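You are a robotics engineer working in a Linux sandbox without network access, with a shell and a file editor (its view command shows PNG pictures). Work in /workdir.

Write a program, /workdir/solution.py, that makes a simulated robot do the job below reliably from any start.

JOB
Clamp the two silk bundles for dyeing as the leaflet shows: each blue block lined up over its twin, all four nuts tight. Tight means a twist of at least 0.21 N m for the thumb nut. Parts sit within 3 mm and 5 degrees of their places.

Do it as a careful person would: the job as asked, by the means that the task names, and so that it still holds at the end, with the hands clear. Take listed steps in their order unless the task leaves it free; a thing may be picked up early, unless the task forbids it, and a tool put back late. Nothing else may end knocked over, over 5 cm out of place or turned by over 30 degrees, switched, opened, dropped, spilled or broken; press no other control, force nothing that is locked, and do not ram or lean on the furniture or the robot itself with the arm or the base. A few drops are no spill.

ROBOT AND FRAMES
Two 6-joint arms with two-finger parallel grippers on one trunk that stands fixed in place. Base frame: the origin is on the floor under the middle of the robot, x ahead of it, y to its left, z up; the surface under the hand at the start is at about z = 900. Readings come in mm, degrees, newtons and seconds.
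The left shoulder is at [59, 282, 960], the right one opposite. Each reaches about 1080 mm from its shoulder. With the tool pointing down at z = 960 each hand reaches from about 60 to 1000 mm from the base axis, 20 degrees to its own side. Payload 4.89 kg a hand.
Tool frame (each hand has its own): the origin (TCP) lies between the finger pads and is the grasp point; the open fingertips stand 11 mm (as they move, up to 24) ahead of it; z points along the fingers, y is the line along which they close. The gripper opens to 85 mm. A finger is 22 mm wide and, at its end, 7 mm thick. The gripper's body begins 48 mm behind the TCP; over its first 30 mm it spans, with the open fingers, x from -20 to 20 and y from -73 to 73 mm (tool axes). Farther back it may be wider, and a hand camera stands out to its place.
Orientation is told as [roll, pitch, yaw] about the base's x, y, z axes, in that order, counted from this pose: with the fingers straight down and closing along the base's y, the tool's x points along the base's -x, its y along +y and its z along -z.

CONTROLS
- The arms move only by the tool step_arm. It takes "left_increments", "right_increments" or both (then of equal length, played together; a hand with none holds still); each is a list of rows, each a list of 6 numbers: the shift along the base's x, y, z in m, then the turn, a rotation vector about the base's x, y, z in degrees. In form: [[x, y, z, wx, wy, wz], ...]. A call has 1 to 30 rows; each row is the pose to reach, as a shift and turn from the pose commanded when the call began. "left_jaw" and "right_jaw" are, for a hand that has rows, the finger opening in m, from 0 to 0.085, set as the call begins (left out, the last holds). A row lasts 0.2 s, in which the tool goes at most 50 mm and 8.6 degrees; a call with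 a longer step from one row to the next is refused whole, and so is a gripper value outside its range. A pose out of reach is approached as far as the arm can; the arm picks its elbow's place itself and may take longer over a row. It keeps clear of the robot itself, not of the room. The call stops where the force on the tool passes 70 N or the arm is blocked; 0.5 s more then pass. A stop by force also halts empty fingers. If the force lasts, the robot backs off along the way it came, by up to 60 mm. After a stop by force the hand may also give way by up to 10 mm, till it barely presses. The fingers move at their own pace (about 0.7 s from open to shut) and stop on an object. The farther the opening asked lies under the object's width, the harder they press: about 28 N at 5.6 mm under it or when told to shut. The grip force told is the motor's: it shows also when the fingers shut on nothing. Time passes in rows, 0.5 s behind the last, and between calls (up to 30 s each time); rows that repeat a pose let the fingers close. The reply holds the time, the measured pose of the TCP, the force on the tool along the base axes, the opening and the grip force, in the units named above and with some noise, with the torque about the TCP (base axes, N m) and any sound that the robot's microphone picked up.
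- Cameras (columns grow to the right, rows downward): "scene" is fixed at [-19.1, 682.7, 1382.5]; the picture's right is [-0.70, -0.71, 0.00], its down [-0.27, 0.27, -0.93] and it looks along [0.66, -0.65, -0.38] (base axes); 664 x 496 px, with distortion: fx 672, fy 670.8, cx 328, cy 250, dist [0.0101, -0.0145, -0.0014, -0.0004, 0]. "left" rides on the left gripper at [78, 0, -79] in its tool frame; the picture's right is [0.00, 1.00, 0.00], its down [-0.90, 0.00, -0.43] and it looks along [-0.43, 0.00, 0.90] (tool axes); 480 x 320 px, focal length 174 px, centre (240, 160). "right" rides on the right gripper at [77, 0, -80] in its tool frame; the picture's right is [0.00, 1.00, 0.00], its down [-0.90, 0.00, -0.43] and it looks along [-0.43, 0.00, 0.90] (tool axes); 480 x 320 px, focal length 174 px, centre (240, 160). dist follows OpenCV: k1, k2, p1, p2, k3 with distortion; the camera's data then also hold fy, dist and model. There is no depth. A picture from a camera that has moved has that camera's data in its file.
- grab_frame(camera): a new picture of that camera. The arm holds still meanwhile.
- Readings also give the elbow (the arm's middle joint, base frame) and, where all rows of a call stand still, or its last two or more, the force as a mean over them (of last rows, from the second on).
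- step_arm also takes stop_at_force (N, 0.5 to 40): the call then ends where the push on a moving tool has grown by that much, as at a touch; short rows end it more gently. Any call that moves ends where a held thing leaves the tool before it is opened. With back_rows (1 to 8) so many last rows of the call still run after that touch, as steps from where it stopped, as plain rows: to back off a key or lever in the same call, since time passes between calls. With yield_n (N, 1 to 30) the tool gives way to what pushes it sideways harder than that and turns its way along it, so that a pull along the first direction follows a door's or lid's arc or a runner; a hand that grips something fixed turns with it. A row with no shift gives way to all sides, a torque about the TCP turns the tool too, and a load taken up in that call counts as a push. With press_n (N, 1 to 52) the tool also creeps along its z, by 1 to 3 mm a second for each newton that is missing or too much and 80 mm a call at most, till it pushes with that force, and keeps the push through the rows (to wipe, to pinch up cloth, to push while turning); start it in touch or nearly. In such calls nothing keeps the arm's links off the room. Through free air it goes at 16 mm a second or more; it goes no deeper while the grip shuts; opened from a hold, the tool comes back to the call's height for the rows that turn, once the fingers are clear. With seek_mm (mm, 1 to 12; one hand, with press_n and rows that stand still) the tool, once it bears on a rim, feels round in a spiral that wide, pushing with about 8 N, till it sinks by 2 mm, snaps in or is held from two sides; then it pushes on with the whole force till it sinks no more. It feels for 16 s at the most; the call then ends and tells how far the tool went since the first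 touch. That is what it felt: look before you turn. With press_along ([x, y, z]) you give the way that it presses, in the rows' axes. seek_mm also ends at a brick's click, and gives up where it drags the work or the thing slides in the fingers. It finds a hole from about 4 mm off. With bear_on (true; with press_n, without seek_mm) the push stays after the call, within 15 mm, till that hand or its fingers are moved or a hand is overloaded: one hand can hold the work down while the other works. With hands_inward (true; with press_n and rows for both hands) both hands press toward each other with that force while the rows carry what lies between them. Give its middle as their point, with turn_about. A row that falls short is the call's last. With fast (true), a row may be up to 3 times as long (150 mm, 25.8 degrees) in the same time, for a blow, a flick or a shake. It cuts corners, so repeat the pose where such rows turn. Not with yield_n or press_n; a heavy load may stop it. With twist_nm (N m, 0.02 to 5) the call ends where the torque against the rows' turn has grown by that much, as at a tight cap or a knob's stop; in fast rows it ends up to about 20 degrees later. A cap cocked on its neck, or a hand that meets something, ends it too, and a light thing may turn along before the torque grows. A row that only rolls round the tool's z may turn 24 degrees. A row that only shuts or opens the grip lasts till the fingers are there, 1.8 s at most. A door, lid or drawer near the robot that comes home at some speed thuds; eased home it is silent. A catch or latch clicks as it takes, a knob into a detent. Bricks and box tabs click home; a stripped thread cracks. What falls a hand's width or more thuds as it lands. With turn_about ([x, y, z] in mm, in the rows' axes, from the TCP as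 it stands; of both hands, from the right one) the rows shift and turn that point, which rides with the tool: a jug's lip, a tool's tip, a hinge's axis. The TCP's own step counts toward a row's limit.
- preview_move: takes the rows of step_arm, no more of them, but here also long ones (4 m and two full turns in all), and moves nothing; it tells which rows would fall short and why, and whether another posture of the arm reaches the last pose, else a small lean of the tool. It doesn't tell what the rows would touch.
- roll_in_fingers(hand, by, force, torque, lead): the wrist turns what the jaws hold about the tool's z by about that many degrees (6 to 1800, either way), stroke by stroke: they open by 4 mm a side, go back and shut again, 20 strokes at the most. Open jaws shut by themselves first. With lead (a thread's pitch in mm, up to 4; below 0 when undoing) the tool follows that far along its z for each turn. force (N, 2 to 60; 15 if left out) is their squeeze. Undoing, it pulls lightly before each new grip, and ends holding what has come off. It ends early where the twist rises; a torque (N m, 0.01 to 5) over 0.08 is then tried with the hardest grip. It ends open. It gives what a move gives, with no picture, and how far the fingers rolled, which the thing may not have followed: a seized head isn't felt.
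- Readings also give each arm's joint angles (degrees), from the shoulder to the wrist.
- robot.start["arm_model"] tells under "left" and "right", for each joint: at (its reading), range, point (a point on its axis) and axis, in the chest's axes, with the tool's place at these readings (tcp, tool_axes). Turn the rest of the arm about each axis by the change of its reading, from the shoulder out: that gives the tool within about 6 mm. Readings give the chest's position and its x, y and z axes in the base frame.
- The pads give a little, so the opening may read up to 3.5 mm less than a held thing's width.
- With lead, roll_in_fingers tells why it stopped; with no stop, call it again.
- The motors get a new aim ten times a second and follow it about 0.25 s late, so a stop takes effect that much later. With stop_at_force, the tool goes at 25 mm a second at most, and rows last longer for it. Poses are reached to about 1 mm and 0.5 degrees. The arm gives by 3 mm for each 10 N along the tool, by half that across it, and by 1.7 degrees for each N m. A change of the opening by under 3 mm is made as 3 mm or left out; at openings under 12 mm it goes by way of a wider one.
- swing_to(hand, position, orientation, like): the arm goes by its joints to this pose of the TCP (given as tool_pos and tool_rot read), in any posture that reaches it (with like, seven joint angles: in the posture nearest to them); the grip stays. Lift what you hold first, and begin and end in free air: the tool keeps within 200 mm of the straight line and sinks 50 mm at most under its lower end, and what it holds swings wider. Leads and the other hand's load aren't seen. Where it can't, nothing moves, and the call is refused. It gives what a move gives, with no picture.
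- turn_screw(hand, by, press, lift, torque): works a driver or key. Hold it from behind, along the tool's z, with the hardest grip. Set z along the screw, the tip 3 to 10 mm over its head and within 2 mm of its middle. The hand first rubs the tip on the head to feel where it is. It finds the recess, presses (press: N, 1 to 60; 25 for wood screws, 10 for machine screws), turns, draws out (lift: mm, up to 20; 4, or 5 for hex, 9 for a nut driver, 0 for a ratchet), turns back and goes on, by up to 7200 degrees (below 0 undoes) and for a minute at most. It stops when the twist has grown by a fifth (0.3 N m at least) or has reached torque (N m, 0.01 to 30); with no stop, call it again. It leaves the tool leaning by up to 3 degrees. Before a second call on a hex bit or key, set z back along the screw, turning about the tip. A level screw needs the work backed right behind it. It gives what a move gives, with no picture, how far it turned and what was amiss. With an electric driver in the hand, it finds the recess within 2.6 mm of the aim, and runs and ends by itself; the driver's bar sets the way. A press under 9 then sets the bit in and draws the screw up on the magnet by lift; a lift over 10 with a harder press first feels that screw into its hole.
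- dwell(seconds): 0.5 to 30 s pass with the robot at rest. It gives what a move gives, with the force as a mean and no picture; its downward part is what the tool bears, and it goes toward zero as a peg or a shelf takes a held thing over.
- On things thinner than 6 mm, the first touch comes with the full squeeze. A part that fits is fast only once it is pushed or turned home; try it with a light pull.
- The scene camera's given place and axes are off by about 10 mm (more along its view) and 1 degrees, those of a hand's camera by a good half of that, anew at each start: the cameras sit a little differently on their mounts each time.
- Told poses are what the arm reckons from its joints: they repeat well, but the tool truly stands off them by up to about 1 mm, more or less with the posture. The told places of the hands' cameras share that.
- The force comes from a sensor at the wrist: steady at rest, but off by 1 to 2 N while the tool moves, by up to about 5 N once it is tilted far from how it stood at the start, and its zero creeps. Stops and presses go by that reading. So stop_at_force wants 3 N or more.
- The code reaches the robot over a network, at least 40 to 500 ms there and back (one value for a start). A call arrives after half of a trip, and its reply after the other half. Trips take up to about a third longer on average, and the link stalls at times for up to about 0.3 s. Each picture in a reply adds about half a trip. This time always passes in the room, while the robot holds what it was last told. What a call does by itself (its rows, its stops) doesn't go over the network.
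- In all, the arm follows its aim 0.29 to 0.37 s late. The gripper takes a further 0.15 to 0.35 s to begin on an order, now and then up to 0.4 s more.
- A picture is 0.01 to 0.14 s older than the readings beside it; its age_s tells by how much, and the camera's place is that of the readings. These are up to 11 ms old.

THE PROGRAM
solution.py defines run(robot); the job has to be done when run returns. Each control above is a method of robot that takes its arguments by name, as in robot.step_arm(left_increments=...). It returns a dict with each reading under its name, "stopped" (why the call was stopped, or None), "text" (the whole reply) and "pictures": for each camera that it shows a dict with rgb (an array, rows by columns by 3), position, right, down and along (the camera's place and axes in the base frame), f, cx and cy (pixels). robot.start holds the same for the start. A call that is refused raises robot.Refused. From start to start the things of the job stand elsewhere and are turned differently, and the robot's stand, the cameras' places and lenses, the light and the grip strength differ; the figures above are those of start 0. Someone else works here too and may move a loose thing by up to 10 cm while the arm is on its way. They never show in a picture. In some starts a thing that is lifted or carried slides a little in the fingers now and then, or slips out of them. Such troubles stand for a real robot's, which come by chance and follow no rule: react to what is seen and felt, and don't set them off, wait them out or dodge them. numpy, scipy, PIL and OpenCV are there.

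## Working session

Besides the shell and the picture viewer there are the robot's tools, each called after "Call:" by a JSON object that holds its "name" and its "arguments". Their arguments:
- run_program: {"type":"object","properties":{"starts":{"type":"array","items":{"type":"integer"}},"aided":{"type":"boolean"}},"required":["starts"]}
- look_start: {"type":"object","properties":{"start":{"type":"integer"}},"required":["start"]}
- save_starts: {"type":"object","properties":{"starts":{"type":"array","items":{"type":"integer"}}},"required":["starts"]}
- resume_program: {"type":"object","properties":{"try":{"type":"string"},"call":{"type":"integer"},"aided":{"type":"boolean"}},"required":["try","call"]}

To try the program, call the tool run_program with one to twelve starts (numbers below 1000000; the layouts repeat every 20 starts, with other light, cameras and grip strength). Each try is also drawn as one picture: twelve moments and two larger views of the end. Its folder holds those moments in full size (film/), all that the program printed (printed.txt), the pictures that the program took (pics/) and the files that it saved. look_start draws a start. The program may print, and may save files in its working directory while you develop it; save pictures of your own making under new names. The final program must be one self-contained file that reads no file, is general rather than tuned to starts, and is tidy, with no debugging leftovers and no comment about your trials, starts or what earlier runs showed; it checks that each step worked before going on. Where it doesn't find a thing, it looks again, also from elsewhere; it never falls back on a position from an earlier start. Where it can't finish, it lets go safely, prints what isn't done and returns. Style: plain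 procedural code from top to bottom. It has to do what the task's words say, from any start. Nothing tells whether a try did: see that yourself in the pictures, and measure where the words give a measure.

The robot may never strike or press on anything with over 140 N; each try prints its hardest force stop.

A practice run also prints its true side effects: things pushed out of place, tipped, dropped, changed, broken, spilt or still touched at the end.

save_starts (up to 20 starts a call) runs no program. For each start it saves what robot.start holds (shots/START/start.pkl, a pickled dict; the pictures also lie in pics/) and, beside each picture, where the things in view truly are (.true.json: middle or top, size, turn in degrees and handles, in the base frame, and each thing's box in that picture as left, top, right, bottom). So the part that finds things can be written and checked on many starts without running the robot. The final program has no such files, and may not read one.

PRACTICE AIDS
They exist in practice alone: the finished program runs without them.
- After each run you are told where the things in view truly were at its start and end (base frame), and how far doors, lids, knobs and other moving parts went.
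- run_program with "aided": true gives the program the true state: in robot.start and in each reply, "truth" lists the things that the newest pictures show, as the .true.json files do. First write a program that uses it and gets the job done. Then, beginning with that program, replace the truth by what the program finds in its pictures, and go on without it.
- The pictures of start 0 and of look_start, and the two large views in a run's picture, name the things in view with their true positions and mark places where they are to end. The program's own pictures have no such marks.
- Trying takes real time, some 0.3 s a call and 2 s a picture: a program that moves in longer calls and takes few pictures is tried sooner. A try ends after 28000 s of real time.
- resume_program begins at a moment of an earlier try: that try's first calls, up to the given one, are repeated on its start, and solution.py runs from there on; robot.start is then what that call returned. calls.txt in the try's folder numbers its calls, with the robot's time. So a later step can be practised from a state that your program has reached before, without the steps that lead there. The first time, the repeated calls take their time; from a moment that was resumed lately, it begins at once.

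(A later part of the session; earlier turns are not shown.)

```bash
cd /workdir; grep -v "look \|fit_in_hand\|load_level" runs/015_start100/log.txt | sed -n '1,200p' | cut -c1-230 | awk 'NR<=32 || /put_on|sits_right|seek|map_parts|False|RAISED/' | head -90
```

```text
[   3    9] spot_leaflet [vNone] -> (582.1 -447.1 900.0) y-0.5 t0.0 
[  34   43] calibrate left -> [[v0 v1 v2 v3] True] (603.9 68.8 900.0) y-90.0 t0.0 [  1.36   4.21 -19.65] [0.27 0.18 0.21]
[  76   86] calibrate right -> [[v10 v11 v12 v13] True] (604.9 70.2 900.0) y-90.2 t0.0 [-3.32  1.05  8.75] [ 0.04 -0.35 -0.21]
[  89   99] spot_leaflet [v0 v6 v7 v8] -> (582.1 -452.5 900.0) y0.1 t0.0 
[  89  104] map_parts [v0 v6 v7 v8] -> [] wh(583 -146 900) ye(550 286 900) ro(694 -171 900) sq(720 285 900) ba(749 -63 900) ba(755 144 900) nu(700 -1 900) nu(734 377 900) nu(691 179 900) nu(519 161 900)
[  89  104] plan_move [white@(583.1 -146.3 900.0) y159.5 t0.0] (-85.0 0.0 21.0) y-0.0 t0.0 -> plan(white ('left', False, 0, 0) cost 7 tgt (605.2 155.2 921.0) y89.8 t0.0 ) 
[ 105  117] refit_part left white@(581.9 -147.8 900.0) y159.4 t0.0 -> True TRUE [583, -147, 907] y-20 t0
[ 107  120] refit_part left white@(582.0 -147.6 900.0) y159.5 t0.0 -> True TRUE [583, -147, 907] y-20 t0
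[ 112  123]    play left 10 {'stop_at_force': 5} (581.6 -147.3 923.1) y-20.5 t0.1 F [-0.3, 0.2, 1.3] T [-0.04, -0.07, 0.0] w 70.4 []
[ 116  128] pick plan(white ('left', False, 0, 0) cost 7 tgt (605.2 155.2 921.0) y89.8 t0.0 ) -> True 
[ 123  137] check_load left v23 -> True in_hand [ 0.79  0.   22.66] seen-first [ 1.3   0.23 -0.74] (604.4 155.9 1002.7) y89.9 t0.1 | TRUE [605, 155, 1009] y-90 t0
[ 123  137] fit_base v23 -> True (603.8 68.8 900.0) y-90.0 t0.0 TRUE [605, 70, 936] y-90 t0
[ 125  140] check_load left v24 -> True in_hand [-0.06  0.   23.74] seen-first [0.45 0.81 0.33] (603.0 152.6 940.1) y90.0 t0.1 | TRUE [604, 153, 947] y-90 t0
[ 125  140] fit_base v24 -> True (603.4 68.9 900.0) y-90.1 t0.0 TRUE [605, 70, 936] y-90 t0
[ 130  145]    play left 10 {'stop_at_force': 4.0} (603.8 154.1 944.2) y-90.1 t0.2 F [-0.2, 0.5, 1.0] T [-0.09, -0.07, 0.0] w 56.0 ["stopped in row 10 (left hand): the force on the tool changed by as much as was asked; the command
[ 135  150] place plan(white ('left', False, 0, 0) cost 7 tgt (605.2 155.2 921.0) y89.8 t0.0 ) -> True 
[ 135  150] fit_base v25 -> True (603.9 69.1 900.0) y-90.1 t0.0 TRUE [605, 70, 936] y-90 t0
[ 135  150] sits_right left white@(604.0 152.7 921.0) y89.8 t0.0 (-85.0 0.0 21.0) y-180.0 t0.0 -> True (-1.4 0.0 0.0) y-0.1 t0.0 TRUE [605, 154, 928] y-90 t0
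[ 135  150] install white (-85.0 0.0 21.0) y-0.0 t0.0 -> None 
[ 135  151] plan_move [yellow@(550.0 286.0 900.0) y159.0 t0.0] (85.0 0.0 21.0) y-0.0 t0.0 -> plan(yellow ('left', False, 0, 0) cost 1 tgt (603.9 -15.9 921.0) y-90.1 t0.0 ) 
[ 139  154] refit_part left yellow@(549.8 285.5 900.0) y158.7 t0.0 -> True TRUE [551, 287, 907] y159 t0
[ 141  156] refit_part left yellow@(549.4 285.5 900.0) y158.8 t0.0 -> True TRUE [551, 287, 907] y159 t0
[ 146  160]    play left 10 {'stop_at_force': 5} (549.6 285.6 922.6) y-21.2 t0.2 F [-0.5, 0.7, 0.7] T [-0.1, -0.08, -0.01] w 70.0 []
[ 150  165] pick plan(yellow ('left', False, 0, 0) cost 1 tgt (603.9 -15.9 921.0) y-90.1 t0.0 ) -> True 
[ 158  175] check_load left v29 -> True in_hand [ 0.43 -0.   23.23] seen-first [ 0.27 -0.13 -0.13] (602.9 -16.2 1002.1) y-90.3 t0.2 | TRUE [604, -15, 1009] y-90 t0
[ 158  175] fit_base v29 -> True (603.7 69.4 900.0) y-90.0 t0.0 TRUE [605, 70, 936] y-90 t0
[ 160  178] check_load left v30 -> True in_hand [ 0.43 -0.   23.23] seen-first [ 0.12 -0.18  0.21] (603.0 -15.3 941.8) y-90.3 t0.2 | TRUE [604, -14, 949] y-90 t0
[ 160  178] fit_base v30 -> True (604.1 69.0 900.0) y-90.2 t0.0 TRUE [605, 70, 936] y-90 t0
[ 164  183]    play left 10 {'stop_at_force': 4.0} (604.6 -15.7 943.6) y89.7 t0.2 F [0.0, 0.8, 1.6] T [-0.13, 0.0, -0.02] w 56.0 ["stopped in row 10 (left hand): the force on the tool changed by as much as was asked; the commanded
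[ 170  187] place plan(yellow ('left', False, 0, 0) cost 1 tgt (603.9 -15.9 921.0) y-90.1 t0.0 ) -> True 
[ 170  188] fit_base v31 -> True (603.5 69.7 900.0) y-90.0 t0.0 TRUE [605, 70, 936] y-90 t0
[ 170  188] sits_right left yellow@(604.2 -16.0 921.0) y-90.4 t0.0 (85.0 0.0 21.0) y-0.0 t0.0 -> True (0.6 0.7 0.0) y-0.3 t0.0 TRUE [605, -15, 928] y-90 t0
[ 170  189] plan_move [round@(694.0 -170.6 900.0) y-0.0 t0.0] (-85.0 0.0 35.0) y-0.0 t0.0 -> plan(round ('left', False, 0, 0) cost 2 tgt (603.6 154.7 935.0) y15.0 t0.0 ) 
[ 188  206] pick plan(round ('left', False, 0, 0) cost 2 tgt (603.6 154.7 935.0) y15.0 t0.0 ) -> True 
[ 208  230] place plan(round ('left', False, 0, 0) cost 2 tgt (603.6 154.7 935.0) y15.0 t0.0 ) -> True 
[ 208  230] sits_right left round@(603.2 153.3 935.0) y15.0 t0.0 (-85.0 -0.0 35.0) y105.0 t0.0 -> True (-0.6 -0.3 0.0) y-0.0 t0.0 TRUE [604, 154, 942] y-163 t0
[ 208  231] plan_move [square@(719.7 284.6 900.0) y64.3 t0.0] (85.0 0.0 35.0) y45.0 t0.0 -> plan(square ('left', False, 0, 0) cost 0 tgt (603.6 -16.2 935.0) y135.0 t0.0 ) 
[ 221  244] pick plan(square ('left', False, 0, 0) cost 0 tgt (603.6 -16.2 935.0) y135.0 t0.0 ) -> True 
[ 240  267] place plan(square ('left', False, 0, 0) cost 0 tgt (603.6 -16.2 935.0) y135.0 t0.0 ) -> True 
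[ 240  268] sits_right left square@(603.2 -15.7 935.0) y134.8 t0.0 (85.0 0.0 35.0) y-135.0 t0.0 -> True (0.2 0.0 0.0) y-0.1 t0.0 TRUE [604, -15, 942] y-90 t0
[ 240  268] plan_move [bar@(749.1 -62.7 900.0) y84.6 t0.0 bar@(754.5 143.7 900.0) y90.6 t0.0] (-85.0 0.0 50.0) y-0.0 t0.0 -> plan(bar ('left', False, 0, 0) cost 2 tgt (603.6 154.1 950.0) y89.9 t0.0 ) 
[ 256  282] pick plan(bar ('left', False, 0, 0) cost 2 tgt (603.6 154.1 950.0) y89.9 t0.0 ) -> True 
[ 269  300] put_on_studs left (604.0 153.7 950.0) y90.0 t0.0 -> True 
[ 274  304] place plan(bar ('left', False, 0, 0) cost 2 tgt (603.6 154.1 950.0) y89.9 t0.0 ) -> True 
[ 274  305] sits_right left bar@(603.5 154.7 950.0) y90.1 t0.0 (-85.0 0.0 50.0) y-180.0 t0.0 -> True (0.5 0.5 0.0) y0.0 t0.0 TRUE [605, 155, 956] y-90 t0
[ 274  305] plan_move [bar@(749.1 -62.7 900.0) y84.6 t0.0] (85.0 0.0 50.0) y-0.0 t0.0 -> plan(bar ('left', False, 0, 0) cost 6 tgt (604.0 -15.8 950.0) y-90.0 t0.0 ) 
[ 288  319] pick plan(bar ('left', False, 0, 0) cost 6 tgt (604.0 -15.8 950.0) y-90.0 t0.0 ) -> True 
[ 324  382]    play left 3 {'press_n': 8, 'seek_mm': 4} (603.0 -12.3 975.3) y89.9 t0.6 F [2.8, 0.2, 9.2] T [-0.06, -0.21, 0.22] w 23.9 ['the left tool went since the first touch: [-0.4, 2.1, -1.4]']
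[ 324  382] put_on_studs left (603.5 -16.1 950.0) y-90.0 t0.0 -> True 
[ 330  389] place plan(bar ('left', False, 0, 0) cost 6 tgt (604.0 -15.8 950.0) y-90.0 t0.0 ) -> True 
[ 330  389] sits_right left bar@(603.0 -13.8 950.0) y-89.6 t0.0 (85.0 0.0 50.0) y0.0 t0.0 -> True (0.2 -0.3 0.0) y-0.5 t0.0 TRUE [604, -12, 956] y90 t0
[ 330  391] plan_move [nut@(699.9 -0.6 900.0) y-0.0 t0.0 nut@(733.6 377.3 900.0) y-0.0 t0.0 nut@(690.9 179.4 900.0) y-0.0 t0.0 nut@(518.8 161.1 900.0) y-0.0 t0.0] (-135.0 0.0 67.6) y-0.0 t0.0 -> plan(nut ('left', False, 0, 0) cost
[ 346  408] pick plan(nut ('left', False, 0, 0) cost -5 tgt (599.7 206.4 967.6) y-29.1 t0.0 ) -> True 
[ 376  466]    play left 3 {'press_n': 8, 'seek_mm': 4} (600.8 205.8 993.9) y-13.0 t0.6 F [4.3, 0.2, 7.8] T [-0.01, -0.09, -0.05] w 27.6 ['the left tool went since the first touch: [0.0, -0.5, -1.3]']
[ 376  466] put_on_studs left (600.9 206.3 967.6) y-29.3 t0.0 -> True 
[ 382  471] place plan(nut ('left', False, 0, 0) cost -5 tgt (599.7 206.4 967.6) y-29.1 t0.0 ) -> True 
[ 382  472] sits_right left nut@(599.0 205.5 967.6) y-29.7 t0.0 (-135.0 0.0 67.6) y60.0 t0.0 -> True (0.2 0.2 0.0) y0.0 t0.0 TRUE [600, 207, 976] y54 t0
[ 382  474] plan_move [nut@(699.9 -0.6 900.0) y-0.0 t0.0 nut@(690.9 179.4 900.0) y-0.0 t0.0 nut@(518.8 161.1 900.0) y-0.0 t0.0] (-35.0 0.0 67.6) y-0.0 t0.0 -> plan(nut ('left', False, 0, 0) cost -3 tgt (599.3 105.4 967.6) y0.3 t0.
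[ 396  487] pick plan(nut ('left', False, 0, 0) cost -3 tgt (599.3 105.4 967.6) y0.3 t0.0 ) -> True 
[ 424  540]    play left 3 {'press_n': 8, 'seek_mm': 4} (596.6 115.2 992.7) y-18.7 t0.5 F [-8.1, 1.2, 9.7] T [-0.23, -0.09, -0.02] w 27.6 ['the left tool went since the first touch: [-2.3, 9.1, -1.8]']
[ 424  540] put_on_studs left (599.5 105.8 967.6) y0.3 t0.0 -> True 
[ 430  547] place plan(nut ('left', False, 0, 0) cost -3 tgt (599.3 105.4 967.6) y0.3 t0.0 ) -> True 
[ 430  547] fit_base v67 -> False (599.7 70.8 900.0) y-89.7 t0.0 TRUE [599, 81, 936] y-88 t0
[ 430  547] sits_right left nut@(596.7 114.4 967.6) y0.3 t0.0 (-35.0 0.0 67.6) y90.0 t0.0 -> False (-2.8 8.6 0.0) y0.0 t0.0 TRUE [597, 115, 976] y-87 t0
[ 430  549] plan_move [nut@(699.9 -0.6 900.0) y-0.0 t0.0 nut@(690.9 179.4 900.0) y-0.0 t0.0 nut@(596.7 114.4 967.6) y0.3 t0.0] (-35.0 0.0 67.6) y-0.0 t0.0 -> plan(nut ('left', False, 0, 0) cost -2 tgt (599.5 105.8 967.6) y0.3 t0.0
[ 443  563] pick plan(nut ('left', False, 0, 0) cost -2 tgt (599.5 105.8 967.6) y0.3 t0.0 ) -> True 
[ 458  586]    play left 3 {'press_n': 8, 'seek_mm': 4} (595.8 116.2 994.6) y-10.8 t0.0 F [-0.7, 1.3, 1.5] T [-0.14, -0.13, -0.02] w 27.6 ['the left tool went since the first touch: [0.8, 0.2, -5.2]', 'stopped in row 3 (left hand)
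[ 458  586] put_on_studs left (596.1 116.5 967.6) y3.9 t0.0 -> True 
[ 463  590] place plan(nut ('left', False, 0, 0) cost -2 tgt (599.5 105.8 967.6) y0.3 t0.0 ) -> True 
[ 463  590] sits_right left nut@(596.1 115.5 967.6) y4.0 t0.0 (-35.0 0.0 67.6) y90.0 t0.0 -> True (0.1 -0.1 0.0) y0.0 t0.0 TRUE [597, 117, 976] y-78 t0
[ 463  591] plan_move [nut@(699.9 -0.6 900.0) y-0.0 t0.0 nut@(690.9 179.4 900.0) y-0.0 t0.0] (35.0 0.0 67.6) y-0.0 t0.0 -> plan(nut ('left', False, 0, 0) cost -1 tgt (600.8 45.7 967.6) y19.0 t0.0 ) 
[ 477  604] pick plan(nut ('left', False, 0, 0) cost -1 tgt (600.8 45.7 967.6) y19.0 t0.0 ) -> True 
[ 489  619] put_on_studs left (600.8 45.4 967.6) y19.0 t0.0 -> True 
[ 494  623] place plan(nut ('left', False, 0, 0) cost -1 tgt (600.8 45.7 967.6) y19.0 t0.0 ) -> True 
[ 494  624] sits_right left nut@(600.9 45.0 967.6) y19.0 t0.0 (35.0 0.0 67.6) y105.0 t0.0 -> True (0.4 -0.1 0.0) y0.0 t0.0 TRUE [602, 46, 976] y116 t0
[ 494  624] plan_move [nut@(699.9 -0.6 900.0) y-0.0 t0.0] (135.0 0.0 67.6) y-0.0 t0.0 -> plan(nut ('right', False, 0, 0) cost -0 tgt (607.4 -54.8 967.6) y-11.0 t0.0 ) 
[ 514  642] pick plan(nut ('right', False, 0, 0) cost -0 tgt (607.4 -54.8 967.6) y-11.0 t0.0 ) -> True 
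[ 526  657] put_on_studs right (608.5 -53.6 967.6) y-11.1 t0.0 -> True 
[ 531  661] place plan(nut ('right', False, 0, 0) cost -0 tgt (607.4 -54.8 967.6) y-11.0 t0.0 ) -> True 
[ 531  662] sits_right right nut@(608.4 -53.4 967.6) y-11.2 t0.0 (135.0 0.0 67.6) y75.0 t0.0 -> True (0.3 0.3 0.0) y-0.0 t0.0 TRUE [608, -54, 976] y172 t0
[ 630  846] run_down left -35.00 5.10 3.80 -> False 
[ 699  993] run_down left -135.00 5.10 3.80 -> False 
[ 727 1043] run_down left -35.00 1.40 0.30 -> False 
[ 742 1073] run_down left -135.00 1.10 0.60 -> False 
```

```bash
cd /workdir; grep -v "look " runs/015_start107/log.txt | grep -A22 "plan_move.*bar" | head -24 | cut -c1-200; echo; grep -v "look \|fit_in_hand\|load_level" runs/015_start108/log.txt | tail -22 | cut -c1-220
```

```text
[ 257  295] plan_move [bar@(705.9 -109.4 900.0) y84.3 t0.0 bar@(682.1 -354.4 900.0) y171.7 t0.0] (-85.0 0.0 50.0) y-0.0 t0.0 -> plan(bar ('right', False, 0, 0) cost 5 tgt (602.2 14.2 950.0) y-89.5 t0.
[ 265  302] refit_part right bar@(705.6 -109.2 900.0) y84.3 t0.0 -> True TRUE [706, -109, 906] y-96 t0
[ 267  304] refit_part right bar@(705.6 -109.2 900.0) y84.3 t0.0 -> False TRUE [706, -109, 906] y-96 t0
[ 270  306] pick plan(bar ('right', False, 0, 0) cost 5 tgt (602.2 14.2 950.0) y-89.5 t0.0 ) -> False 
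[ 291  328] map_parts [v56 v57 v58 v59] -> [] ba(706 -110 900) ba(682 -354 900) nu(703 102 900) nu(621 128 900) nu(517 -137 900) nu(517 -248 900)
[ 291  328] plan_move [bar@(705.7 -109.6 900.0) y84.3 t0.0 bar@(681.6 -354.3 900.0) y171.7 t0.0] (-85.0 0.0 50.0) y-0.0 t0.0 -> plan(bar ('right', False, 0, 0) cost 5 tgt (602.2 14.2 950.0) y-89.5 t0.
[ 296  333] refit_part right bar@(705.7 -109.7 900.0) y84.2 t0.0 -> True TRUE [706, -109, 906] y-96 t0
[ 298  334] refit_part right bar@(705.7 -109.7 900.0) y84.2 t0.0 -> False TRUE [706, -109, 906] y-96 t0
[ 301  337] pick plan(bar ('right', False, 0, 0) cost 5 tgt (602.2 14.2 950.0) y-89.5 t0.0 ) -> False 
[ 322  358] map_parts [v64 v65 v66 v67] -> [] ba(706 -110 900) ba(682 -354 900) nu(703 102 900) nu(621 128 900) nu(517 -137 900) nu(517 -247 900)
[ 322  358] plan_move [bar@(705.7 -109.6 900.0) y84.3 t0.0 bar@(681.8 -354.2 900.0) y171.6 t0.0] (-85.0 0.0 50.0) y-0.0 t0.0 -> plan(bar ('right', False, 0, 0) cost 5 tgt (602.2 14.2 950.0) y-89.5 t0.
[ 327  362] refit_part right bar@(705.6 -109.8 900.0) y84.3 t0.0 -> True TRUE [706, -109, 906] y-96 t0
[ 329  364] refit_part right bar@(705.6 -109.8 900.0) y84.3 t0.0 -> False TRUE [706, -109, 906] y-96 t0
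[ 332  366] pick plan(bar ('right', False, 0, 0) cost 5 tgt (602.2 14.2 950.0) y-89.5 t0.0 ) -> False 
[ 353  387] map_parts [v72 v73 v74 v75] -> [] ba(706 -110 900) ba(682 -354 900) nu(703 102 900) nu(621 128 900) nu(517 -137 900) nu(517 -248 900)
[ 353  387] plan_move [bar@(705.7 -109.6 900.0) y84.2 t0.0 bar@(681.6 -354.2 900.0) y171.7 t0.0] (-85.0 0.0 50.0) y-0.0 t0.0 -> plan(bar ('right', False, 0, 0) cost 5 tgt (602.2 14.2 950.0) y-89.5 t0.
[ 358  392] refit_part right bar@(705.8 -109.6 900.0) y84.2 t0.0 -> True TRUE [706, -109, 906] y-96 t0
[ 360  394] refit_part right bar@(705.8 -109.6 900.0) y84.2 t0.0 -> False TRUE [706, -109, 906] y-96 t0
[ 362  396] pick plan(bar ('right', False, 0, 0) cost 5 tgt (602.2 14.2 950.0) y-89.5 t0.0 ) -> False 
[ 384  418] map_parts [v80 v81 v82 v83] -> [] ba(706 -110 900) ba(682 -354 900) nu(703 102 900) nu(621 128 900) nu(517 -137 900) nu(517 -248 900)
[ 384  418] plan_move [bar@(705.8 -109.6 900.0) y84.3 t0.0 bar@(681.9 -354.3 900.0) y171.7 t0.0] (-85.0 0.0 50.0) y-0.0 t0.0 -> plan(bar ('right', False, 0, 0) cost 5 tgt (602.2 14.2 950.0) y-89.5 t0.
[ 389  422] refit_part right bar@(705.7 -109.4 900.0) y84.2 t0.0 -> True TRUE [706, -109, 906] y-96 t0
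[ 391  424] refit_part right bar@(705.7 -109.4 900.0) y84.2 t0.0 -> False TRUE [706, -109, 906] y-96 t0
[ 394  426] pick plan(bar ('right', False, 0, 0) cost 5 tgt (602.2 14.2 950.0) y-89.5 t0.0 ) -> False 

[ 190  211]    play left 10 {'stop_at_force': 4.0} (755.8 5.3 943.6) y-89.8 t0.1 F [0.3, 0.2, 0.5] T [-0.03, 0.07, 0.01] w 56.0 ["stopped in row 10 (left hand): the force on the tool changed by as much as was asked; the 
[ 195  215] place plan(white ('left', False, 0, 0) cost 4 tgt (755.5 4.5 921.0) y-89.9 t0.0 ) -> True 
[ 195  216] fit_base v37 -> True (755.3 -80.2 900.0) y-89.9 t0.0 TRUE [755, -80, 936] y-90 t0
[ 195  216] sits_right left white@(756.3 5.2 921.0) y-89.6 t0.0 (-85.0 0.0 21.0) y-0.0 t0.0 -> True (-0.4 1.1 0.0) y0.3 t0.0 TRUE [756, 5, 928] y-90 t0
[ 195  216] install white (-85.0 0.0 21.0) y-0.0 t0.0 -> None 
[ 195  216] plan_move [yellow@(845.1 218.1 900.0) y50.4 t0.0] (85.0 0.0 21.0) y-0.0 t0.0 -> plan(yellow ('left', False, 24, 0) cost 30 tgt (755.4 -165.2 921.0) y90.1 t0.0 ) 
[ 204  224] refit_part left yellow@(845.8 218.1 900.0) y50.2 t0.0 -> True TRUE [845, 218, 907] y50 t0
[ 206  227] refit_part left yellow@(845.8 218.1 900.0) y50.2 t0.0 -> False TRUE [875, 285, 907] y52 t0
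[ 210  230] pick plan(yellow ('left', False, 24, 0) cost 30 tgt (755.4 -165.2 921.0) y90.1 t0.0 ) -> False 
[ 231  254] map_parts [v40 v41 v42 v43] -> [] ye(875 285 900) ro(745 -282 900) sq(864 3 900) ba(719 200 900) ba(898 -143 900) nu(871 -264 900) nu(845 -139 900) nu(832 -351 900) nu(672 -55 900)
[ 231  254] plan_move [yellow@(875.1 285.2 900.0) y51.6 t0.0] (85.0 0.0 21.0) y-0.0 t0.0 -> plan(yellow ('left', False, 24, 0) cost 31 tgt (755.4 -165.2 921.0) y-89.9 t0.0 ) 
[ 245  266] refit_part left yellow@(875.6 285.2 900.0) y51.6 t0.0 -> True TRUE [875, 285, 907] y52 t0
[ 247  268] refit_part left yellow@(875.1 285.2 900.0) y51.6 t0.0 -> True TRUE [875, 285, 907] y52 t0
[ 252  271]    play left 10 {'stop_at_force': 5} (872.3 281.1 926.1) y-128.6 t24.1 F [0.2, 1.9, -0.4] T [-0.2, -0.01, -0.08] w 70.0 []
[ 255  276] pick plan(yellow ('left', False, 24, 0) cost 31 tgt (755.4 -165.2 921.0) y-89.9 t0.0 ) -> True 
[ 259  281] place RAISED RuntimeError('the left hand has no free way')
[ 259  281] install RAISED RuntimeError('the left hand has no free way')
[ 265  289] check_load left v49 -> True in_hand [-7.14 -0.   25.75] seen-first [-0.62 -0.01  0.32] (872.3 283.0 998.6) y89.9 t0.2 | TRUE [872, 284, 1006] y90 t0
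[ 267  292] check_load left v50 -> True in_hand [-7.14  0.   25.75] seen-first [-0.32  0.21  0.16] (872.5 282.6 920.3) y89.9 t0.2 | TRUE [872, 283, 927] y90 t0
[ 272  296]    play left 10 {'stop_at_force': 4.0} (871.7 277.8 926.4) y-90.1 t24.2 F [1.0, 2.2, -0.2] T [-0.22, 0.12, 0.03] w 56.0 ["stopped in row 10 (left hand): the force on the tool changed by as much as was asked; 
[ 277  301] place {} -> True 
[ 287  308] END
```

```bash
cd /workdir; f() { grep -v "look \|plan_move\|install\|refit_part\|stop_at_force': 5" $1 | sed -e 's/\["stopped in row.*//' -e 's/F \[/F[/' | cut -c1-175; }; f runs/015_start100/log.txt | awk '{t=substr($0,2,4)+0} t>=284 && t<=424' ; echo; f runs/015_start100/log.txt | awk '{t=substr($0,2,4)+0} t>=535 && t<=930' | grep -v "twist_nm.*\[\]" | cut -c1-260
```

```text
[ 288  319] fit_in_hand v52 bar (1.2 -0.0 27.4) y180.0 t0.0 -> [(0.3 -0.2 27.4) y180.0 t0.2 0.83] 
[ 288  319] pick plan(bar ('left', False, 0, 0) cost 6 tgt (604.0 -15.8 950.0) y-90.0 t0.0 ) -> True 
[ 299  334] fit_in_hand v53 bar (0.3 -0.2 27.4) y180.0 t0.2 -> [(1.8 -0.2 26.3) y179.8 t0.1 0.52] 
[ 299  334] check_load left v53 -> True in_hand [ 2.64  0.   26.35] seen-first [ 1.44  0.01 -1.1 ] (603.4 -17.3 999.3) y-90.0 t0.3 | TRUE [605, -14, 1004] y90 t0
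[ 299  334] fit_base v53 -> True (603.6 68.7 900.0) y-90.0 t0.0 TRUE [605, 70, 936] y-90 t0
[ 301  336] fit_in_hand v54 bar (1.8 -0.2 26.3) y179.8 t0.1 -> [(1.7 -0.3 26.5) y-180.0 t0.2 0.44] 
[ 301  336] fit_in_hand v54 bar (-5.2 -0.2 26.3) y179.8 t0.1 -> [(-3.6 -0.3 29.3) y180.0 t1.7 0.37] 
[ 301  336] fit_in_hand v54 bar (8.8 -0.2 26.3) y179.8 t0.1 -> [(-3.5 -0.3 29.1) y179.9 t1.7 0.37] 
[ 301  336] fit_in_hand v54 bar (-12.2 -0.2 26.3) y179.8 t0.1 -> [(-14.6 0.1 32.9) y179.4 t6.4 0.24] 
[ 301  336] fit_in_hand v54 bar (15.8 -0.2 26.3) y179.8 t0.1 -> [(16.5 -0.5 27.1) y-179.8 t0.3 0.22] 
[ 301  336] check_load left v54 -> True in_hand [ 2.58 -0.   26.53] seen-first [ 1.38 -0.12 -0.92] (602.6 -16.4 980.2) y-90.0 t0.1 | TRUE [604, -13, 985] y90 t1
[ 301  336] fit_base v54 -> True (603.6 68.9 900.0) y-90.0 t0.0 TRUE [605, 70, 936] y-90 t0
[ 304  341]    play left 14 {'stop_at_force': 4.0} (603.6 -14.3 1000.0) y89.9 t0.2 F[-0.2, 0.1, 1.3] T [-0.1, -0.01, -0.02] w 23.9 
[ 304  341] load_level left -> 973.47 
[ 324  382]    play left 3 {'press_n': 8, 'seek_mm': 4} (603.0 -12.3 975.3) y89.9 t0.6 F[2.8, 0.2, 9.2] T [-0.06, -0.21, 0.22] w 23.9 ['the left tool went since the first touc
[ 324  382] load_level left -> 948.78 
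[ 324  382] put_on_studs left (603.5 -16.1 950.0) y-90.0 t0.0 -> True 
[ 330  389] place plan(bar ('left', False, 0, 0) cost 6 tgt (604.0 -15.8 950.0) y-90.0 t0.0 ) -> True 
[ 330  389] fit_base v55 -> True (601.9 71.5 900.0) y-89.1 t0.0 TRUE [604, 72, 936] y-89 t0
[ 330  389] sits_right left bar@(603.0 -13.8 950.0) y-89.6 t0.0 (85.0 0.0 50.0) y0.0 t0.0 -> True (0.2 -0.3 0.0) y-0.5 t0.0 TRUE [604, -12, 956] y90 t0
[ 346  408] fit_in_hand v58 nut (-0.1 0.0 27.9) y15.0 t0.0 -> [(-0.1 -0.3 28.1) y15.0 t0.1 1.00] 
[ 346  408] pick plan(nut ('left', False, 0, 0) cost -5 tgt (599.7 206.4 967.6) y-29.1 t0.0 ) -> True 
[ 353  416] fit_in_hand v59 nut (-0.1 -0.3 28.1) y15.0 t0.1 -> [(-0.3 -0.4 28.2) y15.0 t0.3 0.81] 
[ 353  416] check_load left v59 -> True in_hand [-0.05  0.   27.85] seen-first [-0.23 -0.03  0.17] (599.9 205.8 997.6) y-28.5 t0.1 | TRUE [600, 207, 1006] y63 t0
[ 353  416] fit_base v59 -> True (602.5 71.3 900.0) y-89.3 t0.0 TRUE [604, 72, 936] y-89 t0
[ 354  418] fit_in_hand v60 nut (-0.3 -0.4 28.2) y15.0 t0.3 -> [(-0.3 -0.4 28.0) y15.0 t0.7 0.78] 
[ 354  418] check_load left v60 -> True in_hand [-0.05  0.   27.85] seen-first [-0.21 -0.03 -0.03] (600.6 205.3 980.7) y-29.0 t0.1 | TRUE [601, 206, 989] y62 t0
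[ 354  418] fit_base v60 -> True (602.5 71.3 900.0) y-89.3 t0.0 TRUE [604, 72, 936] y-89 t0
[ 358  423]    play left 7 {'stop_at_force': 4.0} (600.3 205.6 1000.5) y-14.1 t0.2 F[-0.7, 0.8, 1.4] T [-0.13, -0.13, -0.01] w 29.3 
[ 358  423] load_level left -> 972.65 
[ 376  466]    play left 3 {'press_n': 8, 'seek_mm': 4} (600.8 205.8 993.9) y-13.0 t0.6 F[4.3, 0.2, 7.8] T [-0.01, -0.09, -0.05] w 27.6 ['the left tool went since the first to
[ 376  466] load_level left -> 966.05 
[ 376  466] put_on_studs left (600.9 206.3 967.6) y-29.3 t0.0 -> True 
[ 382  471] place plan(nut ('left', False, 0, 0) cost -5 tgt (599.7 206.4 967.6) y-29.1 t0.0 ) -> True 
[ 382  472] fit_base v61 -> True (599.5 70.4 900.0) y-89.7 t0.0 TRUE [601, 72, 936] y-90 t0
[ 382  472] sits_right left nut@(599.0 205.5 967.6) y-29.7 t0.0 (-135.0 0.0 67.6) y60.0 t0.0 -> True (0.2 0.2 0.0) y0.0 t0.0 TRUE [600, 207, 976] y54 t0
[ 396  487] fit_in_hand v64 nut (-0.2 0.0 27.1) y-15.0 t0.0 -> [(-0.0 -0.3 26.5) y-15.0 t0.1 0.81] 
[ 396  487] pick plan(nut ('left', False, 0, 0) cost -3 tgt (599.3 105.4 967.6) y0.3 t0.0 ) -> True 
[ 402  494] fit_in_hand v65 nut (-0.0 -0.3 26.5) y-15.0 t0.1 -> [(-0.5 -0.3 27.3) y-15.0 t0.5 1.00] 
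[ 402  494] check_load left v65 -> True in_hand [-0.21  0.   27.06] seen-first [-0.42  0.    0.75] (599.0 105.1 998.4) y0.4 t0.2 | TRUE [600, 106, 1006] y-93 t0
[ 402  494] fit_base v65 -> True (599.4 70.8 900.0) y-89.7 t0.0 TRUE [601, 72, 936] y-90 t0
[ 404  497] fit_in_hand v66 nut (-0.5 -0.3 27.3) y-15.0 t0.5 -> [(-0.6 -0.3 27.4) y-15.0 t0.6 0.94] 
[ 404  497] check_load left v66 -> True in_hand [-0.74  0.   27.95] seen-first [-0.53  0.    0.89] (600.0 105.0 979.9) y0.4 t0.2 | TRUE [600, 106, 989] y-93 t0
[ 404  497] fit_base v66 -> True (599.7 70.8 900.0) y-89.7 t0.0 TRUE [601, 72, 936] y-90 t0
[ 408  501]    play left 7 {'stop_at_force': 4.0} (598.9 105.8 998.6) y-14.7 t0.1 F[-0.4, 0.9, -0.2] T [-0.05, -0.1, 0.0] w 29.3 
[ 408  501] load_level left -> 970.65 
[ 424  540]    play left 3 {'press_n': 8, 'seek_mm': 4} (596.6 115.2 992.7) y-18.7 t0.5 F[-8.1, 1.2, 9.7] T [-0.23, -0.09, -0.02] w 27.6 ['the left tool went since the first t
[ 424  540] load_level left -> 964.75 
[ 424  540] put_on_studs left (599.5 105.8 967.6) y0.3 t0.0 -> True 

[ 541  670]    play right 8 {'stop_at_force': 4.0} (570.8 -63.0 940.3) y3.9 t14.9 F[0.2, 0.8, 0.7] T [-0.09, 0.0, -0.03] w 0.0 
[ 543  674]    play right 6 {'press_n': 25, 'press_along': [0, 0, -1], 'bear_on': True} (570.7 -63.0 940.2) y3.9 t15.2 F[-3.8, -2.4, 24.5] T [-0.15, 0.17, -0.03] w 0.0 []
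[ 543  674] hold_base right 1 -> None 
[ 546  681] fit_base v87 -> True (598.0 79.9 900.0) y-86.1 t0.0 TRUE [599, 81, 936] y-86 t0
[ 552  689]    play left 9 {'stop_at_force': 4.0} (587.7 214.9 1007.0) y-7.4 t0.3 F[-1.2, 0.8, 0.4] T [-0.14, -0.19, -0.02] w 0.0 
[ 554  692] gap_under left -135.00 -> 5.10 
[ 562  707]    play left 9 {'stop_at_force': 4.0} (596.5 114.9 1007.0) y-7.4 t0.2 F[-0.5, 0.5, 1.4] T [-0.07, -0.07, 0.0] w 0.0 
[ 564  709] gap_under left -35.00 -> 5.10 
[ 630  846] run_down left -35.00 5.10 3.80 -> False 
[ 699  993] run_down left -135.00 5.10 3.80 -> False 
[ 704 1003]    play left 9 {'stop_at_force': 4.0} (588.1 214.2 1003.4) y-144.5 t0.1 F[-1.2, 1.1, 0.8] T [-0.17, -0.18, -0.02] w 0.0 
[ 706 1006] gap_under left -135.00 -> 1.50 
[ 714 1021]    play left 9 {'stop_at_force': 4.0} (596.0 115.0 1003.3) y-144.5 t0.2 F[-1.0, 0.3, 0.4] T [-0.06, -0.15, 0.0] w 0.0 
[ 715 1023] gap_under left -35.00 -> 1.40 
[ 727 1043] run_down left -35.00 1.40 0.30 -> False 
[ 742 1073] run_down left -135.00 1.10 0.60 -> False 
[ 758 1108] run_down left -35.00 0.80 0.60 -> False 
[ 775 1142] run_down left -135.00 0.50 0.60 -> False 
[ 791 1174] run_down left -35.00 0.20 0.60 -> False 
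[ 806 1208] run_down left -135.00 0.00 0.60 -> False 
[ 822 1239] run_down left -35.00 0.00 0.60 -> False 
[ 836 1267]    play left 15 {'twist_nm': 0.12} (588.2 215.8 990.0) y-60.9 t0.2 F[0.8, -0.3, 0.1] T [-0.1, -0.08, -0.19] w 27.6 ['stopped in row 15 (left hand): the torque grew
[ 838 1271] run_down left -135.00 0.00 0.60 -> True 
[ 845 1319]    roll {'hand': 'left', 'by': 120, 'lead': 1.0, 'torque': 0.35, 'force': 30} [595.8, 116.0, 989.3] [-0.1, -0.2, 23.3] T [-0.07, -0.08, -0.01] [('stopped', 'the tw
[ 861 1321] tighten left -35.00 0.35 -> False 
[ 867 1368]    roll {'hand': 'left', 'by': 120, 'lead': 1.0, 'torque': 0.35, 'force': 30} [587.3, 215.4, 990.0] [0.0, -0.4, 28.8] T [-0.15, -0.09, -0.01] [('stopped', 'the twi
[ 884 1372] tighten left -135.00 0.35 -> True 
[ 890 1418]    roll {'hand': 'left', 'by': 120, 'lead': 1.0, 'torque': 0.35, 'force': 30} [594.3, 116.1, 990.3] [-0.2, -0.3, 22.2] T [-0.1, -0.09, -0.02] [('stopped', 'the twi
[ 906 1422] tighten left -35.00 0.35 -> True 
[ 913 1431] clamp -1 -> None 
[ 921 1438] fit_base v88 -> True (596.9 80.4 900.0) y-85.6 t0.0 TRUE [598, 82, 936] y-86 t0
[ 921 1438] find_base_again left -> None 
[ 930 1446]    play left 8 {'stop_at_force': 4.0} (547.7 218.8 940.2) y4.4 t14.9 F[-0.7, -0.2, 1.1] T [0.0, -0.08, -0.02] w 0.0 
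```

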